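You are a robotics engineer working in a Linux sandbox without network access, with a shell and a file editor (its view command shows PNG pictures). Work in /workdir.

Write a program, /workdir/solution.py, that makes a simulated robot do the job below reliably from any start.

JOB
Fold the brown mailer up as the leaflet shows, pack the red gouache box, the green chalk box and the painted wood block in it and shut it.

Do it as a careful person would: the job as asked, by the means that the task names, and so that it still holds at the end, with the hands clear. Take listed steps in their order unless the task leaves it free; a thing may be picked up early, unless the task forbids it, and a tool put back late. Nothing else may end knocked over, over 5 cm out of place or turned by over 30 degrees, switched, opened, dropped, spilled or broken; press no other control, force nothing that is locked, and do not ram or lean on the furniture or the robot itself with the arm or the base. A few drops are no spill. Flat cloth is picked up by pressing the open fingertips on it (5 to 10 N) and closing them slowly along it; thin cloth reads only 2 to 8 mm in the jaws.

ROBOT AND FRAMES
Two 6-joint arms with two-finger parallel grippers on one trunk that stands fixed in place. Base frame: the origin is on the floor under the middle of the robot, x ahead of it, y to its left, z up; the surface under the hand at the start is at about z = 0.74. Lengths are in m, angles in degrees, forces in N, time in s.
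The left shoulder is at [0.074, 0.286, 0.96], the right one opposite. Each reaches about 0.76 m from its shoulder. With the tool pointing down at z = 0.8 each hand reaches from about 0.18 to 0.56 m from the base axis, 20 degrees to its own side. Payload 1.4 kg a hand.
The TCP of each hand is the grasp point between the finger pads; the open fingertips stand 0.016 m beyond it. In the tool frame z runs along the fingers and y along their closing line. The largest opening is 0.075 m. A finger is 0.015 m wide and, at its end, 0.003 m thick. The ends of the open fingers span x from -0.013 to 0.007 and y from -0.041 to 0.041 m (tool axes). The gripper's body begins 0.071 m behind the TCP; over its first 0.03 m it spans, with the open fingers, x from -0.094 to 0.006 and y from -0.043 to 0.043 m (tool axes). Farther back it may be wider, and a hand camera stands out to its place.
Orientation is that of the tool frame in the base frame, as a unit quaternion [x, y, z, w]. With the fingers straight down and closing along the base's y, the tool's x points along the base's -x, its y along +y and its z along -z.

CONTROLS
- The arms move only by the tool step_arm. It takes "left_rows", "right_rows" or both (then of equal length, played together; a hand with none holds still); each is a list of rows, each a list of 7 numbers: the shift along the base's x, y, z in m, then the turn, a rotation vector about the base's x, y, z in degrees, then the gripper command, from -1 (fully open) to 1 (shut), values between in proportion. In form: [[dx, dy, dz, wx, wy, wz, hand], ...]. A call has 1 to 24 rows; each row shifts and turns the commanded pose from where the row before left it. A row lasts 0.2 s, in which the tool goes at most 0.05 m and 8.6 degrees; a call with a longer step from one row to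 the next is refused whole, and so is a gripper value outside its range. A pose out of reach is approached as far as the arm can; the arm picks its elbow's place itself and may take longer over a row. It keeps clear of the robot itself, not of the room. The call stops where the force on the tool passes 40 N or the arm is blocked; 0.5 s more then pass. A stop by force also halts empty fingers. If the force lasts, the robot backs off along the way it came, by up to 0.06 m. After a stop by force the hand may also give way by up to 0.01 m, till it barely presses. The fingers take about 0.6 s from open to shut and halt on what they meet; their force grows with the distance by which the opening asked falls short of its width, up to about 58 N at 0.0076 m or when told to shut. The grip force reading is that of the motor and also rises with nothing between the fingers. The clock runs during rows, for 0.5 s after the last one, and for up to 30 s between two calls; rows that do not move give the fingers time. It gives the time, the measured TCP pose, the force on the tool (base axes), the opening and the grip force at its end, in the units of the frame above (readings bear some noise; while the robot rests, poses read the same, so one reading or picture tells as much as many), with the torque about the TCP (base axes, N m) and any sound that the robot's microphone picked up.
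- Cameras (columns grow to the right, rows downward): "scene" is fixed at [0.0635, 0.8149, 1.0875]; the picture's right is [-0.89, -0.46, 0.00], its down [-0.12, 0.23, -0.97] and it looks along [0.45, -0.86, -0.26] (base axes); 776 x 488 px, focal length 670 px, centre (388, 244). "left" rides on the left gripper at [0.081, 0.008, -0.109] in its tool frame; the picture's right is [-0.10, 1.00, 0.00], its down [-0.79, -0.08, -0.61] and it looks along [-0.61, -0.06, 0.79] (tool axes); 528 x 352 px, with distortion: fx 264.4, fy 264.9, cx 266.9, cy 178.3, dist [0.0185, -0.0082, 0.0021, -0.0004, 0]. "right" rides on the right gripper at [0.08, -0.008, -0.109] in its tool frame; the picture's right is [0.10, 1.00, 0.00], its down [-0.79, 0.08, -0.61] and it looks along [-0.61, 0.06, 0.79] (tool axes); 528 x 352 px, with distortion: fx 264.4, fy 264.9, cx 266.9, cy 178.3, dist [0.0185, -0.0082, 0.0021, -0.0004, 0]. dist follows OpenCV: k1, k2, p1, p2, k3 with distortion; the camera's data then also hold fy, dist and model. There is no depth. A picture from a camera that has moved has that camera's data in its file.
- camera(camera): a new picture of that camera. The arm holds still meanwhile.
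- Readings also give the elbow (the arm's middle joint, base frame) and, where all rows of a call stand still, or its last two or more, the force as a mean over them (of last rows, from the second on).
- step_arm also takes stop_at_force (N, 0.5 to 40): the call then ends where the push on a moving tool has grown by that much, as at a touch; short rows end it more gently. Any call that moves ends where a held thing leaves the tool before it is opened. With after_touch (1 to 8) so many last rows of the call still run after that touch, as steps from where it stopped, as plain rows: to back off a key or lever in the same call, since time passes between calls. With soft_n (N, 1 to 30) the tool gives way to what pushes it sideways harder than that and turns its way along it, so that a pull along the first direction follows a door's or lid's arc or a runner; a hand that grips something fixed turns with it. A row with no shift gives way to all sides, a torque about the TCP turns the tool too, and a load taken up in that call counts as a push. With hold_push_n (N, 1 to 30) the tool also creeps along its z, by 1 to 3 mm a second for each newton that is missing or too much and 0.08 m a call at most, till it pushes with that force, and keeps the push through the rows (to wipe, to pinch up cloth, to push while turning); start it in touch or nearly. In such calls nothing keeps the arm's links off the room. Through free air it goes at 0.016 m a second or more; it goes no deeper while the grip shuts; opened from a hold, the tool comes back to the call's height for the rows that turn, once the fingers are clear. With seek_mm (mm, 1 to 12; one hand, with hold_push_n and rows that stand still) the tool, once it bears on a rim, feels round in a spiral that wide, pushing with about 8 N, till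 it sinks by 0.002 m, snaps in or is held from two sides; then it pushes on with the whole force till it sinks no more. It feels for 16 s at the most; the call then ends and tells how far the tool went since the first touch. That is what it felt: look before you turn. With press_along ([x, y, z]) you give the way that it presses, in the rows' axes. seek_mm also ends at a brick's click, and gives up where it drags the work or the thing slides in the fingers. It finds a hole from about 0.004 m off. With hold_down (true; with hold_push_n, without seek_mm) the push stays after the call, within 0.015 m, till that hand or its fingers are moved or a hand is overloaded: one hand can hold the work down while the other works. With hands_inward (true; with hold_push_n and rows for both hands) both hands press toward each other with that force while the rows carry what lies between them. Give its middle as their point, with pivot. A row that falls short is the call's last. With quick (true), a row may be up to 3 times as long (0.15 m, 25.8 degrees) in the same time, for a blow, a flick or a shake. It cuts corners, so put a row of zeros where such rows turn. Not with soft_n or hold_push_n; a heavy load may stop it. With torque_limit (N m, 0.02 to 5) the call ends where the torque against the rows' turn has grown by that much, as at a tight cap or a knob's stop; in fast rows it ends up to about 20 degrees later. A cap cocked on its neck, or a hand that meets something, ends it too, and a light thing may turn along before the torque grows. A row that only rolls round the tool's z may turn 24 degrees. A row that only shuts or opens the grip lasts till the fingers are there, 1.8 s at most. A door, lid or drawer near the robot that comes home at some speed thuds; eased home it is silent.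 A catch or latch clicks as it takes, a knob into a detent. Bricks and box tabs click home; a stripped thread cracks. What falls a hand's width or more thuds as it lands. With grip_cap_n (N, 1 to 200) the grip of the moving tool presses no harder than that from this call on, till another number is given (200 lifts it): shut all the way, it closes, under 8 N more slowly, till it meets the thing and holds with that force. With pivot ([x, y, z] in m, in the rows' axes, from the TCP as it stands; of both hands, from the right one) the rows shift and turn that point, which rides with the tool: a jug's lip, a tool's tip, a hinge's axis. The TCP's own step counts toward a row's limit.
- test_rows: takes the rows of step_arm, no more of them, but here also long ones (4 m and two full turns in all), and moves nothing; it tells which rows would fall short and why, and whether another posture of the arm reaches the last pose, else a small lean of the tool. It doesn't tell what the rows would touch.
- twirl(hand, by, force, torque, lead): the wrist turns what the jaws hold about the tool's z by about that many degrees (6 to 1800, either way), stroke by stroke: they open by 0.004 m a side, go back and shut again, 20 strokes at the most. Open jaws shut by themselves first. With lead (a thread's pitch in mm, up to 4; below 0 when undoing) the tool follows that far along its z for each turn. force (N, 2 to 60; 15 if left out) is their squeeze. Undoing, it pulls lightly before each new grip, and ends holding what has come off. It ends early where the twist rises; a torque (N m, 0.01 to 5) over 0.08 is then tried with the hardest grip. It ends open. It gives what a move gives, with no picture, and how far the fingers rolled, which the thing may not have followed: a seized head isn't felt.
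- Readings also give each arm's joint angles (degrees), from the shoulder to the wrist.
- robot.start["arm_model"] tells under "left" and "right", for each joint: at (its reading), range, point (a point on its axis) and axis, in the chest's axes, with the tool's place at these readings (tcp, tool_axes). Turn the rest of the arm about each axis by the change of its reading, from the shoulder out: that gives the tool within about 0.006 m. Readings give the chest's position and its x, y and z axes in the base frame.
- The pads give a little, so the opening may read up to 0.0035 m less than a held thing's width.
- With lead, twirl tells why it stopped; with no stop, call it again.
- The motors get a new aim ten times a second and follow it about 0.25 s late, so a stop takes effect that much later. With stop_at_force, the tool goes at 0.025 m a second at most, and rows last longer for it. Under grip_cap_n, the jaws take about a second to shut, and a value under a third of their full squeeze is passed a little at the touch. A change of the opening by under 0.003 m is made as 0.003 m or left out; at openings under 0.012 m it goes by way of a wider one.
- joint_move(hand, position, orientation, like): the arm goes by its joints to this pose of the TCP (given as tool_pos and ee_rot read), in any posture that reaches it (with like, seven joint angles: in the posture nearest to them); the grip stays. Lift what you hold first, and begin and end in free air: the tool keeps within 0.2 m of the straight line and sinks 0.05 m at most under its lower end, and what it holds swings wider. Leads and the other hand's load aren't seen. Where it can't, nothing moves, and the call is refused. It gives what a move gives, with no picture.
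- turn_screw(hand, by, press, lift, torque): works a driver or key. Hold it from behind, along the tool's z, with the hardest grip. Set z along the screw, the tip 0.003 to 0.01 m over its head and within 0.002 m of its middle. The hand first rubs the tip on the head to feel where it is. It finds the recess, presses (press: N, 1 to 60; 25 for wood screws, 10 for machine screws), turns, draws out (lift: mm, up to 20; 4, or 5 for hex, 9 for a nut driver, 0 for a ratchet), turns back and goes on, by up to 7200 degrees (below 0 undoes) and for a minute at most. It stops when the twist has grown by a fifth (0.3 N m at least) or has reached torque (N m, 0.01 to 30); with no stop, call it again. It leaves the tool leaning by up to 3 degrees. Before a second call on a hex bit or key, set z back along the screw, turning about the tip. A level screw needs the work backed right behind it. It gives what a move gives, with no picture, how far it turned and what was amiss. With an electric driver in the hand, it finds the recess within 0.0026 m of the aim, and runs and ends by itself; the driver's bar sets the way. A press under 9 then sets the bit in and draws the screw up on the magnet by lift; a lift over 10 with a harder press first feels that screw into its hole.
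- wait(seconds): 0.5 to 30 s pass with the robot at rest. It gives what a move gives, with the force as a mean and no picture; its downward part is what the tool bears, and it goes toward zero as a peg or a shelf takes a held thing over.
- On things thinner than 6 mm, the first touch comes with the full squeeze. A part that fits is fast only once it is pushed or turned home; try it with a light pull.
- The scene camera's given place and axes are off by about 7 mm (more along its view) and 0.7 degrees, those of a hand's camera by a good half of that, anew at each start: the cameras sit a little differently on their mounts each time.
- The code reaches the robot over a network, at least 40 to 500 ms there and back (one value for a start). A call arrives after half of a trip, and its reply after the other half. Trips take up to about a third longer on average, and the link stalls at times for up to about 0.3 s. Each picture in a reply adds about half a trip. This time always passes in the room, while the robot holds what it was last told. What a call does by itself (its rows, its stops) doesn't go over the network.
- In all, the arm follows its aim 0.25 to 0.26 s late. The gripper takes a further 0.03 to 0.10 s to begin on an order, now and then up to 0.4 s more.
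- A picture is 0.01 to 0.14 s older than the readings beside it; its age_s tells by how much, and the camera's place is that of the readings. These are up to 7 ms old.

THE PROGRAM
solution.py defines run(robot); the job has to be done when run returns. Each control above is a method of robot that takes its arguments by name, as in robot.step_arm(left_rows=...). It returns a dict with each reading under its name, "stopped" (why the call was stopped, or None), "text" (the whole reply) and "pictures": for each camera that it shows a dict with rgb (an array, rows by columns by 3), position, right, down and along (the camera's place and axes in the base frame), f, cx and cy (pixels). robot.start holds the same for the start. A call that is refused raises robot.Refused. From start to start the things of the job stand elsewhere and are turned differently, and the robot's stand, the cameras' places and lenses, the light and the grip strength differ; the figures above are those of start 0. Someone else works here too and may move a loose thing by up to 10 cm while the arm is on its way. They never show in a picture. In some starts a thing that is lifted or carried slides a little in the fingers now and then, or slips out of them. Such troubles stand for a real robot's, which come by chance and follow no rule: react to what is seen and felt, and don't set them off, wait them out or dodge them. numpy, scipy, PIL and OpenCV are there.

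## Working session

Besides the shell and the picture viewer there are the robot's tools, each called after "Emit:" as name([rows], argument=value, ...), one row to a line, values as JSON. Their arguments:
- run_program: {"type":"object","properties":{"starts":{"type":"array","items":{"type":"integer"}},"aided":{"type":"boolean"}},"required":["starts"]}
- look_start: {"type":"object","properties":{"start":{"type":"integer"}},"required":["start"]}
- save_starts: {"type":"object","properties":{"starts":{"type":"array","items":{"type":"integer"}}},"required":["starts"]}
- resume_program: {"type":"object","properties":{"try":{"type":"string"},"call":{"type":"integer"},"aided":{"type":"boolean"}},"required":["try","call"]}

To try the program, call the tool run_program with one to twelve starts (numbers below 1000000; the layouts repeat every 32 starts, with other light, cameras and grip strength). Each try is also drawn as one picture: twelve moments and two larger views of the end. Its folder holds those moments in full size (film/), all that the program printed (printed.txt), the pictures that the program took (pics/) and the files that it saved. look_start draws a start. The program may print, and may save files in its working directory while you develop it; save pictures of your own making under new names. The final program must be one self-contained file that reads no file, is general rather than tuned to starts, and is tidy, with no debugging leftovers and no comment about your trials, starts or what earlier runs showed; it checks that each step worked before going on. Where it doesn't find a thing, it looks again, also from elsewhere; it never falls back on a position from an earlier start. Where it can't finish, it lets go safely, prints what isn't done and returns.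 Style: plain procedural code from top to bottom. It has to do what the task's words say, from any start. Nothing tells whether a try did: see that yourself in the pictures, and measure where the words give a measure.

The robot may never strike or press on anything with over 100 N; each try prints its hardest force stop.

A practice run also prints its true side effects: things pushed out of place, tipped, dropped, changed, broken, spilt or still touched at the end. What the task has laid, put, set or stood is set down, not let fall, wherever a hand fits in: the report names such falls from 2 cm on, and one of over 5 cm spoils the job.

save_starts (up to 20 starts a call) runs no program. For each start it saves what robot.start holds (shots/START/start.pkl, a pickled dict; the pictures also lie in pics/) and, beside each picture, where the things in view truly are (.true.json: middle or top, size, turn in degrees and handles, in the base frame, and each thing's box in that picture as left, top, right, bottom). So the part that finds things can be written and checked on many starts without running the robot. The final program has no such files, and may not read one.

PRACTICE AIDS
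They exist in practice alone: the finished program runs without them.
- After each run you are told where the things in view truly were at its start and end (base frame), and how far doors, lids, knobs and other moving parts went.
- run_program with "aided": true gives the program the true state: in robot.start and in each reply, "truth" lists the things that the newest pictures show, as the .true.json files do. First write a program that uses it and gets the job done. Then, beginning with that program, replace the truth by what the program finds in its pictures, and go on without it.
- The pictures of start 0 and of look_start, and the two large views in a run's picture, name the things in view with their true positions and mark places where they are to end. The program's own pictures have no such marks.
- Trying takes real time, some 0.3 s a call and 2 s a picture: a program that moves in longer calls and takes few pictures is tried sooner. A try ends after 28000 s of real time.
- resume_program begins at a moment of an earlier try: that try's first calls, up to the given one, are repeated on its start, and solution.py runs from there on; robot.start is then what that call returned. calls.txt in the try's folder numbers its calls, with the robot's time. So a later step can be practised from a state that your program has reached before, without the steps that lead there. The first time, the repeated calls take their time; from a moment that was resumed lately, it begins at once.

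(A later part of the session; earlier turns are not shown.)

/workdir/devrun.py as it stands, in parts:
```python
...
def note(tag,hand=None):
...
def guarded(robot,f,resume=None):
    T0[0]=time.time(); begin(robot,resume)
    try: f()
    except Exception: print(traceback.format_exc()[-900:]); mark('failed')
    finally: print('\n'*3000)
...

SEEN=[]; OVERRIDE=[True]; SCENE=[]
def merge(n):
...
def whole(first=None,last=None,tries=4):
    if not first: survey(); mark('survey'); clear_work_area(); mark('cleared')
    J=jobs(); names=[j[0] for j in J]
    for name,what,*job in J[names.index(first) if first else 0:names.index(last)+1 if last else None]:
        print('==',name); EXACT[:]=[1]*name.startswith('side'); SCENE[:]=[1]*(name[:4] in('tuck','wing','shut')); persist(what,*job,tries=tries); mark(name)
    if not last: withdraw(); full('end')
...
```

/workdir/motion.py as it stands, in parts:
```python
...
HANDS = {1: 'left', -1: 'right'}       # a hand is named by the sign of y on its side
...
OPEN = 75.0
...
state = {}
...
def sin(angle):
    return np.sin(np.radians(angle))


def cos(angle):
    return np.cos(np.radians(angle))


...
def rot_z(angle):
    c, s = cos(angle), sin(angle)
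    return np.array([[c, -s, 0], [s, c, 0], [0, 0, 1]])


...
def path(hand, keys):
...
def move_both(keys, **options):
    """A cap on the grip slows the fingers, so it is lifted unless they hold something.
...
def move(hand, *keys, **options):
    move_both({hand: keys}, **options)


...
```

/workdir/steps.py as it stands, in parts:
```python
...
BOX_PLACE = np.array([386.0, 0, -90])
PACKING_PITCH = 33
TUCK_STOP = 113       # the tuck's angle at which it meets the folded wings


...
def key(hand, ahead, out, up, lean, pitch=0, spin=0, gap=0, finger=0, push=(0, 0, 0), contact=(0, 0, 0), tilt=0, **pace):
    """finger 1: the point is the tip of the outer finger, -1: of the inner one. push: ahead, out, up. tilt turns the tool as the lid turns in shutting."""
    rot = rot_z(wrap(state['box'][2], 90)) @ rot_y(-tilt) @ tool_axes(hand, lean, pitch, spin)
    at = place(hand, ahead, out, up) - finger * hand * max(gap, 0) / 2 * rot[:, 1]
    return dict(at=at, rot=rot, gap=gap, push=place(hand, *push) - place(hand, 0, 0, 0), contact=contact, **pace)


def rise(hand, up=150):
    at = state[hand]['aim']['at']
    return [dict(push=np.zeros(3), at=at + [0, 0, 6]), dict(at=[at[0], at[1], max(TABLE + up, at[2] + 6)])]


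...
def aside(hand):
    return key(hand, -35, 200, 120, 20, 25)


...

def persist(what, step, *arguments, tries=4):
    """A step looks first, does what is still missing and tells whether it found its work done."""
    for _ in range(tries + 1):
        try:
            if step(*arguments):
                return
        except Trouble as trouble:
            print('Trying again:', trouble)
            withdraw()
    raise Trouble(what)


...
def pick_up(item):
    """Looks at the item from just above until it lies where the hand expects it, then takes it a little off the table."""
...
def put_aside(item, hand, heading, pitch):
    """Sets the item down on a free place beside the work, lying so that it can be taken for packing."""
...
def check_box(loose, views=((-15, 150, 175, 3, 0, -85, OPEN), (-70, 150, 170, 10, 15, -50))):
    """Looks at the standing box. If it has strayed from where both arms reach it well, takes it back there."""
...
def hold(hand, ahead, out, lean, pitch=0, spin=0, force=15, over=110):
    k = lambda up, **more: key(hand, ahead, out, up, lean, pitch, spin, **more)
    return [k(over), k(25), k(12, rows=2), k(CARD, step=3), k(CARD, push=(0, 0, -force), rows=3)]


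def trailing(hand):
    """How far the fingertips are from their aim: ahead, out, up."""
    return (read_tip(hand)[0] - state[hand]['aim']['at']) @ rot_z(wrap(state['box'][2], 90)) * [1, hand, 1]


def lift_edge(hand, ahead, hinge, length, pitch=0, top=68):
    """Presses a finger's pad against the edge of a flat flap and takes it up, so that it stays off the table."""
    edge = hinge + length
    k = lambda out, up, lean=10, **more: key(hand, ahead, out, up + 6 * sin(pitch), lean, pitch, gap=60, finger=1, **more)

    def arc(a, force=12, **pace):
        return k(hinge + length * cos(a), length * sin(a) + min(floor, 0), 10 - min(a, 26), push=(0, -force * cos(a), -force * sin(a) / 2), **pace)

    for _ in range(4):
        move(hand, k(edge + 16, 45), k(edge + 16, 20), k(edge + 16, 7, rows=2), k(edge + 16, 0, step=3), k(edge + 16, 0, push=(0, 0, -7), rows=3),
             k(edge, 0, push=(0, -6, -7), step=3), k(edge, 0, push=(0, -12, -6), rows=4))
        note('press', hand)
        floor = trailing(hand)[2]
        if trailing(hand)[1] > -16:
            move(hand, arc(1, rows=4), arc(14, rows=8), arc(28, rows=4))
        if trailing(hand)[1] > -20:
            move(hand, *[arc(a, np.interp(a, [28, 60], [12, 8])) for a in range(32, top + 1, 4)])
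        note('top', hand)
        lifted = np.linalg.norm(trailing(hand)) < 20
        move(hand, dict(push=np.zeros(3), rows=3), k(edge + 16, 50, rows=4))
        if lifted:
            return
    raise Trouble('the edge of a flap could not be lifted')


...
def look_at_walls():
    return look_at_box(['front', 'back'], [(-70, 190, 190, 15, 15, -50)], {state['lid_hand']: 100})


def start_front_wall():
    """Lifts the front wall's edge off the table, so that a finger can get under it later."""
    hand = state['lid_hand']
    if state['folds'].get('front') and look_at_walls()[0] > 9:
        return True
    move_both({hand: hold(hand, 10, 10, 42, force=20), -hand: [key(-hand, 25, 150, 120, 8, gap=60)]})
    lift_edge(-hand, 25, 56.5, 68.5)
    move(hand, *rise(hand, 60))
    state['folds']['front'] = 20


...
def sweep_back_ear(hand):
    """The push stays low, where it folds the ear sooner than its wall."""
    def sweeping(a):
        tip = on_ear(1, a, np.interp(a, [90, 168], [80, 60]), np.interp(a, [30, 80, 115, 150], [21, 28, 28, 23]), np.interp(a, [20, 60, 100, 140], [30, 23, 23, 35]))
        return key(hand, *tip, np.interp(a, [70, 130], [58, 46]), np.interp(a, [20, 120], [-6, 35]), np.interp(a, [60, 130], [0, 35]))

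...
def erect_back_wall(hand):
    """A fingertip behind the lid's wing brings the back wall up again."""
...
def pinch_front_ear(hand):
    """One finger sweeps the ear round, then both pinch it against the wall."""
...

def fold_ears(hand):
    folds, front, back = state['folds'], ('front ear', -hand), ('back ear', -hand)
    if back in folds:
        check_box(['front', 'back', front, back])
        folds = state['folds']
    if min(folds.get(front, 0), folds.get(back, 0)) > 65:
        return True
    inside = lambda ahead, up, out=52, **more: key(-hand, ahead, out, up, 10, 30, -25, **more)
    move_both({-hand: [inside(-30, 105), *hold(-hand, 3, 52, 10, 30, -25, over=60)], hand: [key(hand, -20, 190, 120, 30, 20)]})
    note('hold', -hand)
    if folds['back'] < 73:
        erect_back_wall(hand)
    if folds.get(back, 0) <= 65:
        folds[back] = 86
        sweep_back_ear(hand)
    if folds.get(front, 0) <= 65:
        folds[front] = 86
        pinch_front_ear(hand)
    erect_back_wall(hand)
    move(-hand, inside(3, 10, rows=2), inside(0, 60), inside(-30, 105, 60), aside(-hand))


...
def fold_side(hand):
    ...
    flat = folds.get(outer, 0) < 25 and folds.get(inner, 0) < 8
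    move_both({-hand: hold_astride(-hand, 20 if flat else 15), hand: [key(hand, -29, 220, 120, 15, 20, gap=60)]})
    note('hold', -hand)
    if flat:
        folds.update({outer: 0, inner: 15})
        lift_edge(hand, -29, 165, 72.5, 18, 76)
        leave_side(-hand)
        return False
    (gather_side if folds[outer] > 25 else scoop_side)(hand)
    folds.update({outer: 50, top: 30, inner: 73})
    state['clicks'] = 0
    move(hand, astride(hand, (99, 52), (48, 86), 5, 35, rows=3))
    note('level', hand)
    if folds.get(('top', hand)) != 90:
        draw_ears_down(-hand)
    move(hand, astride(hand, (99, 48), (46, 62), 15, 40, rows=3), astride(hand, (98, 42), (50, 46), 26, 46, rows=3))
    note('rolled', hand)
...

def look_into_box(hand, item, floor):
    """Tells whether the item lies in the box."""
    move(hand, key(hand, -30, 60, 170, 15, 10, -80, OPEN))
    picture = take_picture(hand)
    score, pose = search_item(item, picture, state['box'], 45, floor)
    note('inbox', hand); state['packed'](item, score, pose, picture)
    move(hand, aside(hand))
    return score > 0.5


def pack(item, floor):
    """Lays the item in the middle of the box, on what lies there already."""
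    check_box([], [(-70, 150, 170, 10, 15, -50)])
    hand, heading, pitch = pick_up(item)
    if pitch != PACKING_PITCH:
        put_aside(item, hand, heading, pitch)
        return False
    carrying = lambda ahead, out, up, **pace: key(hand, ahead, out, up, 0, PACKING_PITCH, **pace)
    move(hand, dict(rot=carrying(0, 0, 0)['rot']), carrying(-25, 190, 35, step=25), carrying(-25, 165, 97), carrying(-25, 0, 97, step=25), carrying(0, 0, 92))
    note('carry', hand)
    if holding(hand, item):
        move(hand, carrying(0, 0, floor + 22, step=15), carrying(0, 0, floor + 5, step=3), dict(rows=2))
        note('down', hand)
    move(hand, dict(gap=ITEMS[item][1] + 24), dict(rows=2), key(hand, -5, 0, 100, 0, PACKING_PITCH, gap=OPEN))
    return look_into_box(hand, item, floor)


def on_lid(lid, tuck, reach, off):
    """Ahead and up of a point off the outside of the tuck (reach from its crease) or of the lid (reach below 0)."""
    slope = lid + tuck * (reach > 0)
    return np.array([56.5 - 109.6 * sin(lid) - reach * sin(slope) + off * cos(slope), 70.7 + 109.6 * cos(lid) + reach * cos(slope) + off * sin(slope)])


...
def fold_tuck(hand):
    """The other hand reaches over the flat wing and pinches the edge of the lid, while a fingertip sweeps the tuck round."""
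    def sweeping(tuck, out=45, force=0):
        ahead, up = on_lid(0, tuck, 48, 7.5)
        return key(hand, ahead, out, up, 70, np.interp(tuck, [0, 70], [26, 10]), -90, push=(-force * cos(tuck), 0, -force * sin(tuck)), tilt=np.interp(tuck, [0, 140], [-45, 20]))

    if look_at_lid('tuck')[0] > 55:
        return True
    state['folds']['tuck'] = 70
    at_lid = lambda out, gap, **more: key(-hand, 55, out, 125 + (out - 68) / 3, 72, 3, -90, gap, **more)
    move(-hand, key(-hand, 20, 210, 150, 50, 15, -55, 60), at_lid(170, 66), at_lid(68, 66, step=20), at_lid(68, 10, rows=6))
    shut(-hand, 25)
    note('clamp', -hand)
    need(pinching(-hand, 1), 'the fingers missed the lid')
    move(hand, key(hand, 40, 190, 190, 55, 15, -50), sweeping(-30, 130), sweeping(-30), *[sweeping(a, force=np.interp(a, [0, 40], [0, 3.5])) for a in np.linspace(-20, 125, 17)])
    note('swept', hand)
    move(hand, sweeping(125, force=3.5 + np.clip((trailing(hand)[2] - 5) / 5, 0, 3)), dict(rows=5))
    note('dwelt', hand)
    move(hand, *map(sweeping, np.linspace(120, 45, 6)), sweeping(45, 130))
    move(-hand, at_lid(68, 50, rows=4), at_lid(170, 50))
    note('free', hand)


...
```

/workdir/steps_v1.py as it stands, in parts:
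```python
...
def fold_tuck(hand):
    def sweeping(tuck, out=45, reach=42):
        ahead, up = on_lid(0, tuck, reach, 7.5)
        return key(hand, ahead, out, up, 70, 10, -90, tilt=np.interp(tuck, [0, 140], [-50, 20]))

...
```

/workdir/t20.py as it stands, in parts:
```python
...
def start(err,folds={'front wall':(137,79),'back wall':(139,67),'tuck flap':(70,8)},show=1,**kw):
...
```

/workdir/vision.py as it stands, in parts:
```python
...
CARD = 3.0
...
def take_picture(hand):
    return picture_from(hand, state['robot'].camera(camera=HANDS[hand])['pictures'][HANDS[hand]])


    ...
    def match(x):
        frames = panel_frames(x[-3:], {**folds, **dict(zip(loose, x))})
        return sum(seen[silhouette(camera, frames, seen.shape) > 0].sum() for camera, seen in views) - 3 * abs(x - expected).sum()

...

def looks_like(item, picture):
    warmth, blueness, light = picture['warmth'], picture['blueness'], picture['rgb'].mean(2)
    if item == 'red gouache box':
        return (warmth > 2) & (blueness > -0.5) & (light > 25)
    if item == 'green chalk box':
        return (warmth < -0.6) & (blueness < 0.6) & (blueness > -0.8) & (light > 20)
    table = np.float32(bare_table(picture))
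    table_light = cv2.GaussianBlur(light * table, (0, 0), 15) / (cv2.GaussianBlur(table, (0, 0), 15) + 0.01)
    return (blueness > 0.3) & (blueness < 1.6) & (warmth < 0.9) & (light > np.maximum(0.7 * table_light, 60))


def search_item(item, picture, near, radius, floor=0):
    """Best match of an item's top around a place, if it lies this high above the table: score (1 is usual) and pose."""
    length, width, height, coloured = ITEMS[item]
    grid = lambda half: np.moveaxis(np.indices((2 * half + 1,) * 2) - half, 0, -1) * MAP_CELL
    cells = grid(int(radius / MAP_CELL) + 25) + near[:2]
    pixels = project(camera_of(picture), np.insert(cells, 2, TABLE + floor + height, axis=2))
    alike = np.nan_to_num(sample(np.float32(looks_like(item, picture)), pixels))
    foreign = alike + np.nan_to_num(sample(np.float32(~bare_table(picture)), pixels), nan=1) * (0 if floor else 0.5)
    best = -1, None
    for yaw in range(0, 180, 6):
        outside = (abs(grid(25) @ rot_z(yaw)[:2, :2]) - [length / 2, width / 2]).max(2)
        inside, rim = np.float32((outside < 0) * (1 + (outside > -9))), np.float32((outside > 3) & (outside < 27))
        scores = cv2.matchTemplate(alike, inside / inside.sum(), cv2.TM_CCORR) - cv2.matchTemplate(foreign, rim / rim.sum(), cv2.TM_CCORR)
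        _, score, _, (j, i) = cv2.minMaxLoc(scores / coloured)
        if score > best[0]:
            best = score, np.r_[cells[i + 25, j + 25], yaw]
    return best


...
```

```bash
cd /workdir && cat > p.py <<'E'
import re
s=open('steps.py').read(); v=open('vision.py').read()
def rep(a,b):
    global s
    assert s.count(a)==1,(s.count(a),a); s=s.replace(a,b)
def fn(name,new):
    global s
    m=re.search(r'^def %s\(.*?(?=^def |\Z)'%name,s,re.S|re.M); s=s[:m.start()]+new.strip('\n')+'\n\n\n'+s[m.end():]
v=v.replace("def looks_like(item, picture):\n","def looks_like(item, picture, in_box):\n").replace("(warmth < -0.6) & (blueness < 0.6)","(warmth < (-0.3 if in_box else -0.6)) & (blueness < 0.6)").replace("looks_like(item, picture)), pixels)","looks_like(item, picture, floor > 0)), pixels)")
open('vision.py','w').write(v)
rep("tries=4):\n    \"\"\"A step","tries=8):\n    \"\"\"A step")
fn('lift_edge','''
def lift_edge(hand, ahead, hinge, length, pitch=0, top=68):
    """Presses a finger's pad against the edge of a flat flap and takes it up, so that it stays off the table. If the edge slips off, takes it anew."""
    edge = hinge + length
    k = lambda out, up, lean=10, **more: key(hand, ahead, out, up + 6 * sin(pitch), lean, pitch, gap=60, finger=1, **more)

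    def arc(a, force=12, **pace):
        return k(hinge + length * cos(a), length * sin(a) + floor, 10 - min(a, 26), push=(0, -force * cos(a), -force * sin(a) / 2), **pace)

    for down in (10, 11, 12):
        move(hand, k(edge + 16, 45), k(edge + 16, 20), k(edge + 16, 7, rows=2), k(edge + 16, 0, step=3), k(edge + 16, 0, push=(0, 0, -down), rows=4),
             k(edge, 0, push=(0, -6, -down), step=3), k(edge, 0, push=(0, -12, 1 - down), rows=4))
        note('press', hand)
        at_edge, floor = trailing(hand)[1] > -16, min(trailing(hand)[2], 0)
        if at_edge:
            move(hand, arc(1, rows=6), arc(14, rows=8), arc(28, rows=4))
        if trailing(hand)[1] > -20:
            move(hand, *[arc(a, np.interp(a, [28, 60], [12, 8])) for a in range(32, top + 1, 4)])
        note('top', hand)
        slipped = at_edge and trailing(hand)[1] < -7.5
        move(hand, dict(push=np.zeros(3), rows=3), k(edge + 16, 50, rows=4))
        if not slipped:
            return
''')
rep('''    if state['folds'].get('front') and look_at_walls()[0] > 9:
        return True
''','''    if 'front' in state['folds'] and look_at_walls()[0] > 12:
        return True
    state['folds']['front'] = 25
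''')
rep('''    move(hand, *rise(hand, 60))
    state['folds']['front'] = 20
''','''    move(hand, *rise(hand, 60))
''')
rep('''    folds = state['folds']
    if clicked and folds[outer] > 75:
        folds.update({outer: 90, inner: 90})
        return True
    flat = folds.get(outer, 0) < 25 and folds.get(inner, 0) < 8
''','''    folds = state['folds']
    wall, rolled = folds.get(outer, 0), folds.get(inner, 0)
    if clicked and wall > 75:
        folds.update({outer: 90, inner: 90})
        return True
    if wall < 25 and folds.get(top):       # a wall that stays down is held by ears that stick out
        folds.update({top: 0, ('front ear', -hand): 60, ('back ear', -hand): 60})
        return sweep_ears(hand)
    flat = wall < 25 and 76 * sin(wall) + 70 * sin(wall + rolled) < 16
''')
rep("(gather_side if folds[outer] > 25 else scoop_side)(hand)","(gather_side if wall >= 25 else scoop_side)(hand)")
rep("    for _ in range(4):\n        for squeeze, keys in","    for _ in range(2):\n        for squeeze, keys in")
fn('fold_ears','''
def sweep_ears(hand):
    """The other hand holds the base down while this one folds the ears that still stand out."""
    folds, front, back = state['folds'], ('front ear', -hand), ('back ear', -hand)
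    inside = lambda ahead, up, out=52, **more: key(-hand, ahead, out, up, 10, 30, -25, **more)
    move_both({-hand: [inside(-30, 105), *hold(-hand, 3, 52, 10, 30, -25, over=60)], hand: [key(hand, -20, 190, 120, 30, 20)]})
    note('hold', -hand)
    if folds['back'] < 73:
        erect_back_wall(hand)
    if folds.get(back, 0) <= EAR_FOLDED:
        folds[back] = 86
        sweep_back_ear(hand)
    if folds.get(front, 0) <= EAR_FOLDED:
        folds[front] = 86
        pinch_front_ear(hand)
    erect_back_wall(hand)
    move(-hand, inside(3, 10, rows=2), inside(0, 60), inside(-30, 105, 60), aside(-hand))


def fold_ears(hand):
    ears = [('front ear', -hand), ('back ear', -hand)]
    if ears[1] in state['folds'] and min(check_box(['front', 'back', *ears])[2:]) > EAR_FOLDED:
        return True
    sweep_ears(hand)
''')
rep("PACKING_PITCH = 33\n","PACKING_PITCH = 33\nEAR_FOLDED = 68\n")
fn('look_into_box','''
def look_into_box(hand, item, floor):
    """Tells whether the item lies in the box, on the others or beside them."""
    move(hand, key(hand, -30, 60, 170, 15, 10, -80, OPEN))
    picture = take_picture(hand)
    score, pose = max((search_item(item, picture, state['box'], 55, level) for level in (floor, CARD)), key=lambda match: match[0])
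    note('inbox', hand); state['packed'](item, score, pose, picture)
    move(hand, aside(hand))
    return score > 0.55 and all(abs((pose - state['box'])[:2] @ rot_z(state['box'][2])[:2, :2]) < [65, 40])
''')
rep('''    hand, heading, pitch = pick_up(item)
    if pitch != PACKING_PITCH:
        put_aside(item, hand, heading, pitch)
        return False
''','''    if item == state.get('carried') and any(look_into_box(hand, item, floor) for hand in HANDS):
        return True
    hand, heading, pitch = pick_up(item)
    if pitch != PACKING_PITCH:
        return put_aside(item, hand, heading, pitch)
    state['carried'] = item
''')
rep("ahead, up = on_lid(0, tuck, 48, 7.5)","ahead, up = on_lid(0, tuck, reach, 7.5)")
rep('''    state['folds']['tuck'] = 70
''','''    state['folds']['tuck'] = 70
    reach = state.get('tuck reach', 43)
    force = 160 / reach
''')
rep("force=np.interp(a, [0, 40], [0, 3.5])) for a in np.linspace(-20, 125, 17)])","force=np.interp(a, [0, 40], [0, force])) for a in np.linspace(-20, 125, 17)])")
rep('''    move(hand, sweeping(125, force=3.5 + np.clip((trailing(hand)[2] - 5) / 5, 0, 3)), dict(rows=5))
''','''    lag = trailing(hand)[2]
    state['tuck reach'] = np.clip(reach + 5 * np.sign(lag), 30, 53)       # a fingertip that ran ahead slipped off the edge, one that lags stuck near the crease
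    move(hand, sweeping(125, force=force + np.clip((lag - 5) / 5, 0, 3)), dict(rows=5))
''')
open('steps.py','w').write(s)
E
python3 p.py && cat > solution.py <<'E'
import sys; sys.path.insert(0,'/workdir')
from devrun import *
def run(robot): guarded(robot,lambda:whole(tries=6))
E
cat dry.py | head -40; time ./drys 3 6
```

```text
"""run solution.py on the stand-in through the same wrapper"""
import sys,os,runpy; sys.path.insert(0,'/workdir')
from sim import Sim
n=int(sys.argv[1]); d='/tmp/dry%d'%n
os.makedirs(d,exist_ok=True); os.chdir(d)
import devrun
s=Sim(n,err=1,seed=n); s.cards={(0,0):0}; devrun.SHOW[0]=4
mark=devrun.mark
def both(name): mark(name); devrun.save('d%d_%s'%(n,name))
devrun.mark=both
runpy.run_path('/workdir/solution.py')['run'](s)
--- 3: MARK shut call 412 real 242
240 480 centred l e(1,3,0) w1 F(0,0,0) g15 F=86 box(3,0,0)  {lf1|F 9 lf-1|F 10} <>
301 597 centred l e(1,3,0) w1 F(0,0,0) g15 F=86 box(4,-2,-1)  {lf1|F 8 lf-1|F 10} <>
         agree 774/1 tuck 2/27 err[-1.6  1.2  0.3]  WRONG tuck
341 686 centred r e(0,2,1) w0 F(0,0,0) g15 F=86 box(5,-2,0)  {rf1|F 7 rf-1|F 9} <>
         agree 786/1 tuck 1/27 err[-1.3  1.3  0.3]  WRONG tuck
         agree 845/1 tuck 54/69 err[-1.   1.1  0.5]  WRONG tuck
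         agree 785/1 wing-1 66/104 err[-0.3  1.8  0.1]  WRONG wing-1
421 827 end    F=84 B=91 Lid=90 T=89 rbe=90 rfe=90 rO=90 rt=90 rI=90 rW=104 lbe=90 lfe=90 lO=90 lt=90 lI=90 lW=104 box(0,-1,0)  {} <>
--- 6: MARK shut call 447 real 254
247 478 centred l e(1,1,1) w0 F(0,0,0) g15 F=85 box(4,3,0)  {lf1|F 9 lf-1|F 8} <>
328 640 centred r e(0,2,0) w0 F(0,0,0) g15 F=85  {rf1|F 7 rf-1|F 9} <>
         agree 762/1 tuck 4/28 err[-1.  -3.5  0.1]  WRONG tuck
366 722 centred l e(1,1,1) w0 F(0,0,0) g15 F=85 box(5,4,0)  {lf1|F 8 lf-1|F 10} <>
         agree 759/1 tuck 4/28 err[-0.8 -3.3 -0. ]  WRONG tuck
         agree 845/1 wing-1 72/104 err[ 1.2 -2.5 -0.6]  WRONG wing-1
405 794 centred l e(1,1,1) w0 F(0,0,0) g15 F=85 box(4,2,0)  {lf1|F 8 lf-1|F 8} <>
         agree 746/1 wing-1 72/104 err[-0.1 -2.9 -0.6]  WRONG wing-1
         agree 660/1 wing+1 121/104 err[ 1.6 -3.1 -0.5]  WRONG wing+1
         agree 952/1 lid 89/90 tuck 120/89 err[ 0.1 -3.1 -0.1]  WRONG tuck
456 878 end    F=84 B=91 Lid=90 T=89 rbe=90 rfe=90 rO=90 rt=90 rI=90 rW=104 lbe=90 lfe=90 lO=90 lt=90 lI=90 lW=104 box(0,3,0)  {} <>
real	4m18.138s
user	8m17.610s
sys	0m0.461s
```

```bash
cd /workdir && sed -i 's/OVERRIDE=\[True\]/OVERRIDE=[]/' devrun.py
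```

```text
(no output)
```

Emit:
run_program(starts=[57,58,59,60,61,62,63,64,65,66,67,68], aided=true)

```text
start 57: the program ran to its end; ended at 94 s after 52 calls; force stops 0; side effects: none; picture: runs/063_start57/film.png
truly, at the start (base frame, m): brown mailer middle [0.405, 0.103, 0.741], turned -127.0 degrees; red gouache box middle [0.272, -0.252, 0.748], turned -105.0 degrees; brown mailer inside top [0.408, 0.101, 0.743], turned -127.0 degrees; green chalk box middle [0.492, -0.27, 0.748], turned -72.0 degrees; painted wood block middle [0.377, 0.397, 0.748], turned -13.0 degrees; brown mailer front wall middle [0.332, 0.157, 0.741], turned to 0.0 degrees (shut 90.0, open 0.0); brown mailer right front ear middle [0.266, 0.066, 0.741], turned to -0.0 degrees (shut 90.0, open 0.0); brown mailer right inner wall middle [0.286, -0.058, 0.741], turned to 0.0 degrees (shut 90.0, open 0.0); brown mailer right wall top middle [0.308, -0.028, 0.741], turned to 0.0 degrees (shut 90.0, open 0.0); brown mailer right outer wall middle [0.33, 0.002, 0.741], turned to -0.0 degrees (shut 90.0, open 0.0); brown mailer right back ear middle [0.41, -0.041, 0.741], turned to 0.0 degrees (shut 90.0, open 0.0); brown mailer left front ear middle [0.4, 0.247, 0.741], turned to -0.0 degrees (shut 90.0, open 0.0); brown mailer left outer wall middle [0.48, 0.204, 0.741], turned to -0.0 degrees (shut 90.0, open 0.0); brown mailer back wall middle [0.478, 0.049, 0.741], turned to -0.0 degrees (shut 90.0, open 0.0); brown mailer right lid wing middle [0.487, -0.089, 0.741], turned to 0.0 degrees (shut 90.0, open 0.0); brown mailer left wall top middle [0.502, 0.234, 0.741], turned to 0.0 degrees (shut 90.0, open 0.0)
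truly, at the end (base frame, m): brown mailer middle [0.405, 0.103, 0.741], turned -127.0 degrees; red gouache box middle [0.231, -0.181, 0.748], turned -101.0 degrees; brown mailer inside top [0.408, 0.101, 0.743], turned -127.0 degrees; green chalk box middle [0.492, -0.27, 0.748], turned -72.0 degrees; painted wood block middle [0.377, 0.397, 0.748], turned -13.0 degrees; brown mailer right inner wall middle [0.286, -0.058, 0.741], turned to 0.0 degrees (shut 90.0, open 0.0); brown mailer right wall top middle [0.308, -0.028, 0.741], turned to 0.0 degrees (shut 90.0, open 0.0); brown mailer left front ear middle [0.4, 0.247, 0.741], turned to -0.0 degrees (shut 90.0, open 0.0); brown mailer right outer wall middle [0.33, 0.002, 0.741], turned to -0.0 degrees (shut 90.0, open 0.0); brown mailer front wall middle [0.332, 0.157, 0.741], turned to 0.0 degrees (shut 90.0, open 0.0); brown mailer right back ear middle [0.41, -0.041, 0.741], turned to 0.0 degrees (shut 90.0, open 0.0); brown mailer left outer wall middle [0.48, 0.204, 0.741], turned to -0.0 degrees (shut 90.0, open 0.0); brown mailer left wall top middle [0.502, 0.234, 0.741], turned to 0.0 degrees (shut 90.0, open 0.0); brown mailer left inner wall middle [0.524, 0.264, 0.741], turned to 0.0 degrees (shut 90.0, open 0.0); brown mailer right front ear middle [0.266, 0.066, 0.741], turned to -0.0 degrees (shut 90.0, open 0.0); brown mailer right lid wing middle [0.487, -0.089, 0.741], turned to 0.0 degrees (shut 90.0, open 0.0)
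truly, parts that move: brown mailer front wall turns from 90 (shut) to 0 (open) degrees: 0 at the start, 0 to 0 on the way, 0 at the end; brown mailer right front ear turns from 90 (shut) to 0 (open) degrees: -0 at the start, -0 to -0 on the way, -0 at the end; brown mailer right inner wall turns from 90 (shut) to 0 (open) degrees: 0 at the start, 0 to 0 on the way, 0 at the end; brown mailer right wall top turns from 90 (shut) to 0 (open) degrees: 0 at the start, 0 to 0 on the way, 0 at the end; brown mailer right outer wall turns from 90 (shut) to 0 (open) degrees: -0 at the start, -0 to -0 on the way, -0 at the end; brown mailer right back ear turns from 90 (shut) to 0 (open) degrees: 0 at the start, 0 to 0 on the way, 0 at the end; brown mailer left front ear turns from 90 (shut) to 0 (open) degrees: -0 at the start, -0 to -0 on the way, -0 at the end; brown mailer left outer wall turns from 90 (shut) to 0 (open) degrees: -0 at the start, -0 to -0 on the way, -0 at the end

start 58: the program ran to its end; ended at 918 s after 420 calls; force stops 1, the hardest at 40 N; side effects: none; picture: runs/063_start58/film.png
truly, at the start (base frame, m): brown mailer middle [0.416, -0.035, 0.741], turned -79.0 degrees; red gouache box middle [0.329, -0.369, 0.748], turned -175.0 degrees; brown mailer inside top [0.42, -0.034, 0.743], turned -79.0 degrees; green chalk box middle [0.482, -0.409, 0.748], turned 159.0 degrees; painted wood block middle [0.448, 0.294, 0.748], turned -103.0 degrees; brown mailer right front ear middle [0.35, -0.163, 0.741], turned to -0.0 degrees (shut 90.0, open 0.0); brown mailer left front ear middle [0.305, 0.057, 0.741], turned to -0.0 degrees (shut 90.0, open 0.0); brown mailer right wall top middle [0.448, -0.195, 0.741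], turned to 0.0 degrees (shut 90.0, open 0.0); brown mailer right outer wall middle [0.441, -0.158, 0.741], turned to -0.0 degrees (shut 90.0, open 0.0); brown mailer right inner wall middle [0.456, -0.232, 0.741], turned to 0.0 degrees (shut 90.0, open 0.0); brown mailer front wall middle [0.327, -0.053, 0.741], turned to 0.0 degrees (shut 90.0, open 0.0); brown mailer left outer wall middle [0.391, 0.088, 0.741], turned to -0.0 degrees (shut 90.0, open 0.0); brown mailer left wall top middle [0.383, 0.125, 0.741], turned to 0.0 degrees (shut 90.0, open 0.0); brown mailer left inner wall middle [0.376, 0.161, 0.741], turned to 0.0 degrees (shut 90.0, open 0.0); brown mailer right back ear middle [0.526, -0.128, 0.741], turned to 0.0 degrees (shut 90.0, open 0.0); brown mailer left back ear middle [0.481, 0.093, 0.741], turned to 0.0 degrees (shut 90.0, open 0.0)
truly, at the end (base frame, m): brown mailer right wall top middle [0.378, -0.085, 0.81], turned to 93.6 degrees (shut 90.0, open 0.0); brown mailer left wall top middle [0.402, 0.088, 0.81], turned to 92.9 degrees (shut 90.0, open 0.0); brown mailer left front ear middle [0.371, 0.093, 0.775], turned to 89.5 degrees (shut 90.0, open 0.0); brown mailer right outer wall middle [0.377, -0.089, 0.776], turned to 89.6 degrees (shut 90.0, open 0.0); brown mailer left outer wall middle [0.403, 0.092, 0.776], turned to 89.6 degrees (shut 90.0, open 0.0); brown mailer right inner wall middle [0.378, -0.082, 0.776], turned to 85.8 degrees (shut 90.0, open 0.0); brown mailer left inner wall middle [0.402, 0.085, 0.776], turned to 86.5 degrees (shut 90.0, open 0.0); brown mailer right lid wing middle [0.381, -0.074, 0.783], turned to 97.7 degrees (shut 90.0, open 0.0); brown mailer left lid wing middle [0.402, 0.077, 0.783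], turned to 97.9 degrees (shut 90.0, open 0.0); brown mailer lid middle [0.39, 0.001, 0.808], turned to 91.5 degrees (shut 90.0, open 0.0); brown mailer front wall middle [0.334, 0.009, 0.776], turned to 89.4 degrees (shut 90.0, open 0.0); brown mailer back wall middle [0.445, -0.006, 0.776], turned to 90.9 degrees (shut 90.0, open 0.0); blue t-shirt middle [0.631, 0.538, 0.772], its own corners (two of the hem, then the upper outer ends) [[0.635, 0.459, 0.741], [0.627, 0.531, 0.741], [0.729, 0.587, 0.741], [0.554, 0.483, 0.741]], the middle of its top edge [0.653, 0.622, 0.745], 21% lying open
truly, parts that move: brown mailer right front ear turns from 90 (shut) to 0 (open) degrees: -0 at the start, -5.3 to 169.2 on the way, 89.5 at the end; brown mailer left front ear turns from 90 (shut) to 0 (open) degrees: -0 at the start, -5.3 to 170.1 on the way, 89.5 at the end; brown mailer right wall top turns from 90 (shut) to 0 (open) degrees: 0 at the start, -1 to 94.1 on the way, 93.6 at the end; brown mailer right outer wall turns from 90 (shut) to 0 (open) degrees: -0 at the start, -0 to 90.4 on the way, 89.6 at the end; brown mailer right inner wall turns from 90 (shut) to 0 (open) degrees: 0 at the start, 0 to 126 on the way, 85.8 at the end; brown mailer front wall turns from 90 (shut) to 0 (open) degrees: 0 at the start, 0 to 137.6 on the way, 89.4 at the end; brown mailer left outer wall turns from 90 (shut) to 0 (open) degrees: -0 at the start, -0.1 to 92.5 on the way, 89.6 at the end; brown mailer left wall top turns from 90 (shut) to 0 (open) degrees: 0 at the start, -1.5 to 94 on the way, 92.9 at the end

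start 59: the program ran to its end; ended at 1251 s after 553 calls; force stops 0; side effects: none; picture: runs/063_start59/film.png
truly, at the start (base frame, m): brown mailer middle [0.464, 0.01, 0.741], turned -158.0 degrees; red gouache box middle [0.402, -0.345, 0.748], turned -77.0 degrees; brown mailer inside top [0.466, 0.006, 0.743], turned -158.0 degrees; green chalk box middle [0.512, -0.354, 0.748], turned 28.0 degrees; painted wood block middle [0.448, 0.341, 0.748], turned 45.0 degrees; brown mailer right back ear middle [0.394, -0.116, 0.741], turned to 0.0 degrees (shut 90.0, open 0.0); brown mailer right lid wing middle [0.436, -0.197, 0.741], turned to 0.0 degrees (shut 90.0, open 0.0); brown mailer right wall top middle [0.313, -0.052, 0.741], turned to 0.0 degrees (shut 90.0, open 0.0); brown mailer right inner wall middle [0.279, -0.067, 0.741], turned to 0.0 degrees (shut 90.0, open 0.0); brown mailer right outer wall middle [0.348, -0.038, 0.741], turned to -0.0 degrees (shut 90.0, open 0.0); brown mailer back wall middle [0.499, -0.074, 0.741], turned to -0.0 degrees (shut 90.0, open 0.0); brown mailer lid middle [0.533, -0.157, 0.741], turned to -0.0 degrees (shut 90.0, open 0.0); brown mailer tuck flap middle [0.566, -0.236, 0.741], turned to -0.0 degrees (shut 90.0, open 0.0); brown mailer right front ear middle [0.326, 0.05, 0.741], turned to -0.0 degrees (shut 90.0, open 0.0); brown mailer front wall middle [0.43, 0.094, 0.741], turned to 0.0 degrees (shut 90.0, open 0.0); brown mailer left lid wing middle [0.63, -0.117, 0.741], turned to 0.0 degrees (shut 90.0, open 0.0)
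truly, at the end (base frame, m): brown mailer right wall top middle [0.4, -0.089, 0.81], turned to 93.0 degrees (shut 90.0, open 0.0); brown mailer left wall top middle [0.41, 0.086, 0.811], turned to 83.8 degrees (shut 90.0, open 0.0); brown mailer left front ear middle [0.378, 0.088, 0.775], turned to 89.5 degrees (shut 90.0, open 0.0); brown mailer right outer wall middle [0.4, -0.092, 0.776], turned to 89.6 degrees (shut 90.0, open 0.0); brown mailer left outer wall middle [0.41, 0.09, 0.776], turned to 89.6 degrees (shut 90.0, open 0.0); brown mailer left inner wall middle [0.41, 0.083, 0.777], turned to 95.5 degrees (shut 90.0, open 0.0); brown mailer right lid wing middle [0.403, -0.078, 0.783], turned to 97.0 degrees (shut 90.0, open 0.0); brown mailer left lid wing middle [0.411, 0.075, 0.783], turned to 97.7 degrees (shut 90.0, open 0.0); brown mailer lid middle [0.405, -0.001, 0.808], turned to 91.4 degrees (shut 90.0, open 0.0); brown mailer front wall middle [0.348, 0.002, 0.776], turned to 89.3 degrees (shut 90.0, open 0.0); brown mailer tuck flap middle [0.351, 0.002, 0.775], turned to 88.3 degrees (shut 90.0, open 0.0); brown mailer back wall middle [0.461, -0.004, 0.776], turned to 91.0 degrees (shut 90.0, open 0.0); yellow cloth middle [0.627, -0.575, 0.761], its own corners [[0.569, -0.55, 0.741], [0.599, -0.66, 0.741], [0.658, -0.665, 0.741], [0.722, -0.463, 0.741]], 27% lying open; blue t-shirt middle [0.631, 0.588, 0.772], its own corners (two of the hem, then the upper outer ends) [[0.636, 0.509, 0.741], [0.627, 0.581, 0.741], [0.729, 0.637, 0.741], [0.554, 0.533, 0.741]], the middle of its top edge [0.653, 0.672, 0.745], 21% lying open
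truly, parts that move: brown mailer right back ear turns from 90 (shut) to 0 (open) degrees: 0 at the start, -10 to 150.8 on the way, 89.5 at the end; brown mailer right lid wing turns from 90 (shut) to 0 (open) degrees: 0 at the start, 0 to 172 on the way, 97 at the end; brown mailer right wall top turns from 90 (shut) to 0 (open) degrees: 0 at the start, -0.5 to 94 on the way, 93 at the end; brown mailer right inner wall turns from 90 (shut) to 0 (open) degrees: 0 at the start, -0.4 to 133.7 on the way, 86.4 at the end; brown mailer right outer wall turns from 90 (shut) to 0 (open) degrees: -0 at the start, -0 to 90.4 on the way, 89.6 at the end; brown mailer back wall turns from 90 (shut) to 0 (open) degrees: -0 at the start, -0 to 139.9 on the way, 91 at the end; brown mailer lid turns from 90 (shut) to 0 (open) degrees: -0 at the start, -1.2 to 91.4 on the way, 91.4 at the end; brown mailer tuck flap turns from 90 (shut) to 0 (open) degrees: -0 at the start, -12.3 to 129.5 on the way, 88.3 at the end

start 60: the program ran to its end; ended at 1028 s after 440 calls; force stops 0; side effects: none; picture: runs/063_start60/film.png
truly, at the start (base frame, m): brown mailer middle [0.375, 0.114, 0.741], turned -92.0 degrees; red gouache box middle [0.326, -0.273, 0.748], turned -150.0 degrees; brown mailer inside top [0.379, 0.114, 0.743], turned -92.0 degrees; green chalk box middle [0.458, -0.255, 0.748], turned -82.0 degrees; painted wood block middle [0.335, 0.425, 0.748], turned 107.0 degrees; brown mailer left outer wall middle [0.378, 0.24, 0.741], turned to -0.0 degrees (shut 90.0, open 0.0); brown mailer left front ear middle [0.288, 0.229, 0.741], turned to -0.0 degrees (shut 90.0, open 0.0); brown mailer left wall top middle [0.379, 0.277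, 0.741], turned to 0.0 degrees (shut 90.0, open 0.0); brown mailer left inner wall middle [0.38, 0.315, 0.741], turned to 0.0 degrees (shut 90.0, open 0.0); brown mailer front wall middle [0.284, 0.117, 0.741], turned to 0.0 degrees (shut 90.0, open 0.0); brown mailer left back ear middle [0.467, 0.224, 0.741], turned to 0.0 degrees (shut 90.0, open 0.0); brown mailer right inner wall middle [0.369, -0.086, 0.741], turned to 0.0 degrees (shut 90.0, open 0.0); brown mailer right wall top middle [0.37, -0.049, 0.741], turned to 0.0 degrees (shut 90.0, open 0.0); brown mailer right outer wall middle [0.371, -0.011, 0.741], turned to -0.0 degrees (shut 90.0, open 0.0); brown mailer right front ear middle [0.282, 0.004, 0.741], turned to -0.0 degrees (shut 90.0, open 0.0); brown mailer back wall middle [0.466, 0.112, 0.741], turned to -0.0 degrees (shut 90.0, open 0.0)
truly, at the end (base frame, m): brown mailer right wall top middle [0.389, -0.09, 0.81], turned to 93.5 degrees (shut 90.0, open 0.0); brown mailer left wall top middle [0.41, 0.084, 0.811], turned to 85.4 degrees (shut 90.0, open 0.0); brown mailer right outer wall middle [0.389, -0.093, 0.776], turned to 89.6 degrees (shut 90.0, open 0.0); brown mailer left front ear middle [0.379, 0.088, 0.775], turned to 89.5 degrees (shut 90.0, open 0.0); brown mailer right inner wall middle [0.39, -0.086, 0.776], turned to 85.8 degrees (shut 90.0, open 0.0); brown mailer right lid wing middle [0.392, -0.078, 0.783], turned to 98.0 degrees (shut 90.0, open 0.0); brown mailer left outer wall middle [0.41, 0.088, 0.776], turned to 89.6 degrees (shut 90.0, open 0.0); brown mailer left inner wall middle [0.41, 0.08, 0.777], turned to 93.9 degrees (shut 90.0, open 0.0); brown mailer left lid wing middle [0.41, 0.072, 0.783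], turned to 99.0 degrees (shut 90.0, open 0.0); brown mailer lid middle [0.4, -0.003, 0.809], turned to 90.9 degrees (shut 90.0, open 0.0); yellow cloth middle [0.577, -0.475, 0.761], its own corners [[0.519, -0.45, 0.741], [0.549, -0.56, 0.741], [0.608, -0.565, 0.741], [0.672, -0.363, 0.741]], 27% lying open; brown mailer front wall middle [0.343, 0.004, 0.776], turned to 89.4 degrees (shut 90.0, open 0.0); brown mailer tuck flap middle [0.346, 0.004, 0.776], turned to 88.7 degrees (shut 90.0, open 0.0); brown mailer back wall middle [0.455, -0.01, 0.776], turned to 90.9 degrees (shut 90.0, open 0.0)
truly, parts that move: brown mailer left outer wall turns from 90 (shut) to 0 (open) degrees: -0 at the start, -0.1 to 92.2 on the way, 89.6 at the end; brown mailer left front ear turns from 90 (shut) to 0 (open) degrees: -0 at the start, -5.3 to 168.6 on the way, 89.5 at the end; brown mailer left wall top turns from 90 (shut) to 0 (open) degrees: 0 at the start, -1.6 to 86.8 on the way, 85.4 at the end; brown mailer left inner wall turns from 90 (shut) to 0 (open) degrees: 0 at the start, 0 to 127.7 on the way, 93.9 at the end; brown mailer front wall turns from 90 (shut) to 0 (open) degrees: 0 at the start, 0 to 137.6 on the way, 89.4 at the end; brown mailer left back ear turns from 90 (shut) to 0 (open) degrees: 0 at the start, -14.2 to 159.2 on the way, 89.5 at the end; brown mailer right inner wall turns from 90 (shut) to 0 (open) degrees: 0 at the start, 0 to 122.7 on the way, 85.8 at the end; brown mailer right wall top turns from 90 (shut) to 0 (open) degrees: 0 at the start, -1 to 94.1 on the way, 93.5 at the end

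start 61: the program ran to its end; ended at 1001 s after 436 calls; force stops 0; side effects: none; picture: runs/063_start61/film.png
truly, at the start (base frame, m): brown mailer middle [0.312, 0.015, 0.741], turned -48.0 degrees; red gouache box middle [0.296, -0.361, 0.748], turned -173.0 degrees; brown mailer inside top [0.315, 0.018, 0.743], turned -48.0 degrees; green chalk box middle [0.422, -0.412, 0.748], turned -151.0 degrees; painted wood block middle [0.286, 0.293, 0.748], turned 9.0 degrees; brown mailer left outer wall middle [0.227, 0.108, 0.741], turned to -0.0 degrees (shut 90.0, open 0.0); brown mailer left back ear middle [0.302, 0.159, 0.741], turned to 0.0 degrees (shut 90.0, open 0.0); brown mailer left wall top middle [0.202, 0.136, 0.741], turned to 0.0 degrees (shut 90.0, open 0.0); brown mailer back wall middle [0.379, 0.077, 0.741], turned to -0.0 degrees (shut 90.0, open 0.0); brown mailer left front ear middle [0.17, 0.038, 0.741], turned to -0.0 degrees (shut 90.0, open 0.0); brown mailer front wall middle [0.245, -0.046, 0.741], turned to 0.0 degrees (shut 90.0, open 0.0); brown mailer left inner wall middle [0.177, 0.164, 0.741], turned to 0.0 degrees (shut 90.0, open 0.0); brown mailer left lid wing middle [0.374, 0.215, 0.741], turned to 0.0 degrees (shut 90.0, open 0.0); brown mailer right front ear middle [0.322, -0.128, 0.741], turned to -0.0 degrees (shut 90.0, open 0.0); brown mailer right outer wall middle [0.396, -0.077, 0.741], turned to -0.0 degrees (shut 90.0, open 0.0); brown mailer lid middle [0.445, 0.137, 0.741], turned to -0.0 degrees (shut 90.0, open 0.0)
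truly, at the end (base frame, m): brown mailer right wall top middle [0.401, -0.095, 0.81], turned to 93.1 degrees (shut 90.0, open 0.0); brown mailer left wall top middle [0.41, 0.08, 0.811], turned to 86.1 degrees (shut 90.0, open 0.0); brown mailer right front ear middle [0.37, -0.094, 0.775], turned to 89.5 degrees (shut 90.0, open 0.0); brown mailer right outer wall middle [0.401, -0.099, 0.776], turned to 89.6 degrees (shut 90.0, open 0.0); brown mailer right inner wall middle [0.401, -0.091, 0.776], turned to 86.3 degrees (shut 90.0, open 0.0); brown mailer right lid wing middle [0.403, -0.084, 0.783], turned to 97.3 degrees (shut 90.0, open 0.0); brown mailer left front ear middle [0.378, 0.081, 0.775], turned to 89.5 degrees (shut 90.0, open 0.0); brown mailer left outer wall middle [0.41, 0.083, 0.776], turned to 89.6 degrees (shut 90.0, open 0.0); brown mailer left inner wall middle [0.41, 0.076, 0.777], turned to 93.3 degrees (shut 90.0, open 0.0); brown mailer left lid wing middle [0.411, 0.068, 0.783], turned to 98.2 degrees (shut 90.0, open 0.0); brown mailer lid middle [0.406, -0.008, 0.808], turned to 91.5 degrees (shut 90.0, open 0.0); blue t-shirt middle [0.531, 0.538, 0.772], its own corners (two of the hem, then the upper outer ends) [[0.535, 0.459, 0.741], [0.527, 0.531, 0.741], [0.629, 0.587, 0.741], [0.454, 0.483, 0.741]], the middle of its top edge [0.553, 0.622, 0.745], 21% lying open; brown mailer front wall middle [0.349, -0.005, 0.776], turned to 89.4 degrees (shut 90.0, open 0.0); brown mailer back wall middle [0.461, -0.01, 0.776], turned to 90.9 degrees (shut 90.0, open 0.0); yellow cloth middle [0.527, -0.625, 0.761], its own corners [[0.469, -0.6, 0.741], [0.499, -0.71, 0.741], [0.558, -0.715, 0.741], [0.622, -0.513, 0.741]], 27% lying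 open
truly, parts that move: brown mailer left outer wall turns from 90 (shut) to 0 (open) degrees: -0 at the start, -0 to 92.8 on the way, 89.6 at the end; brown mailer left back ear turns from 90 (shut) to 0 (open) degrees: 0 at the start, -2.1 to 161.3 on the way, 89.5 at the end; brown mailer left wall top turns from 90 (shut) to 0 (open) degrees: 0 at the start, -1.5 to 87.3 on the way, 86.1 at the end; brown mailer back wall turns from 90 (shut) to 0 (open) degrees: -0 at the start, -0 to 142.4 on the way, 90.9 at the end; brown mailer left front ear turns from 90 (shut) to 0 (open) degrees: -0 at the start, -3.1 to 171 on the way, 89.5 at the end; brown mailer front wall turns from 90 (shut) to 0 (open) degrees: 0 at the start, 0 to 136.2 on the way, 89.4 at the end; brown mailer left inner wall turns from 90 (shut) to 0 (open) degrees: 0 at the start, -0.1 to 124.2 on the way, 93.3 at the end; brown mailer left lid wing turns from 90 (shut) to 0 (open) degrees: 0 at the start, 0 to 172 on the way, 98.2 at the end

start 62: the program ran to its end; ended at 994 s after 435 calls; force stops 5, the hardest at 47 N; side effects: none; picture: runs/063_start62/film.png
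truly, at the start (base frame, m): brown mailer middle [0.436, 0.027, 0.741], turned -12.0 degrees; red gouache box middle [0.374, -0.356, 0.748], turned -4.0 degrees; brown mailer inside top [0.436, 0.031, 0.743], turned -12.0 degrees; green chalk box middle [0.491, -0.345, 0.748], turned 1.0 degrees; painted wood block middle [0.386, 0.364, 0.748], turned 132.0 degrees; brown mailer left back ear middle [0.345, 0.139, 0.741], turned to 0.0 degrees (shut 90.0, open 0.0); brown mailer left outer wall middle [0.313, 0.054, 0.741], turned to -0.0 degrees (shut 90.0, open 0.0); brown mailer left wall top middle [0.276, 0.062, 0.741], turned to -0.0 degrees (shut 90.0, open 0.0); brown mailer left inner wall middle [0.24, 0.07, 0.741], turned to -0.0 degrees (shut 90.0, open 0.0); brown mailer left lid wing middle [0.371, 0.225, 0.741], turned to 0.0 degrees (shut 90.0, open 0.0); brown mailer back wall middle [0.455, 0.116, 0.741], turned to -0.0 degrees (shut 90.0, open 0.0); brown mailer left front ear middle [0.306, -0.037, 0.741], turned to -0.0 degrees (shut 90.0, open 0.0); brown mailer lid middle [0.474, 0.203, 0.741], turned to -0.0 degrees (shut 90.0, open 0.0); brown mailer front wall middle [0.416, -0.062, 0.741], turned to 0.0 degrees (shut 90.0, open 0.0); brown mailer right front ear middle [0.527, -0.085, 0.741], turned to -0.0 degrees (shut 90.0, open 0.0); brown mailer tuck flap middle [0.492, 0.287, 0.741], turned to -0.0 degrees (shut 90.0, open 0.0)
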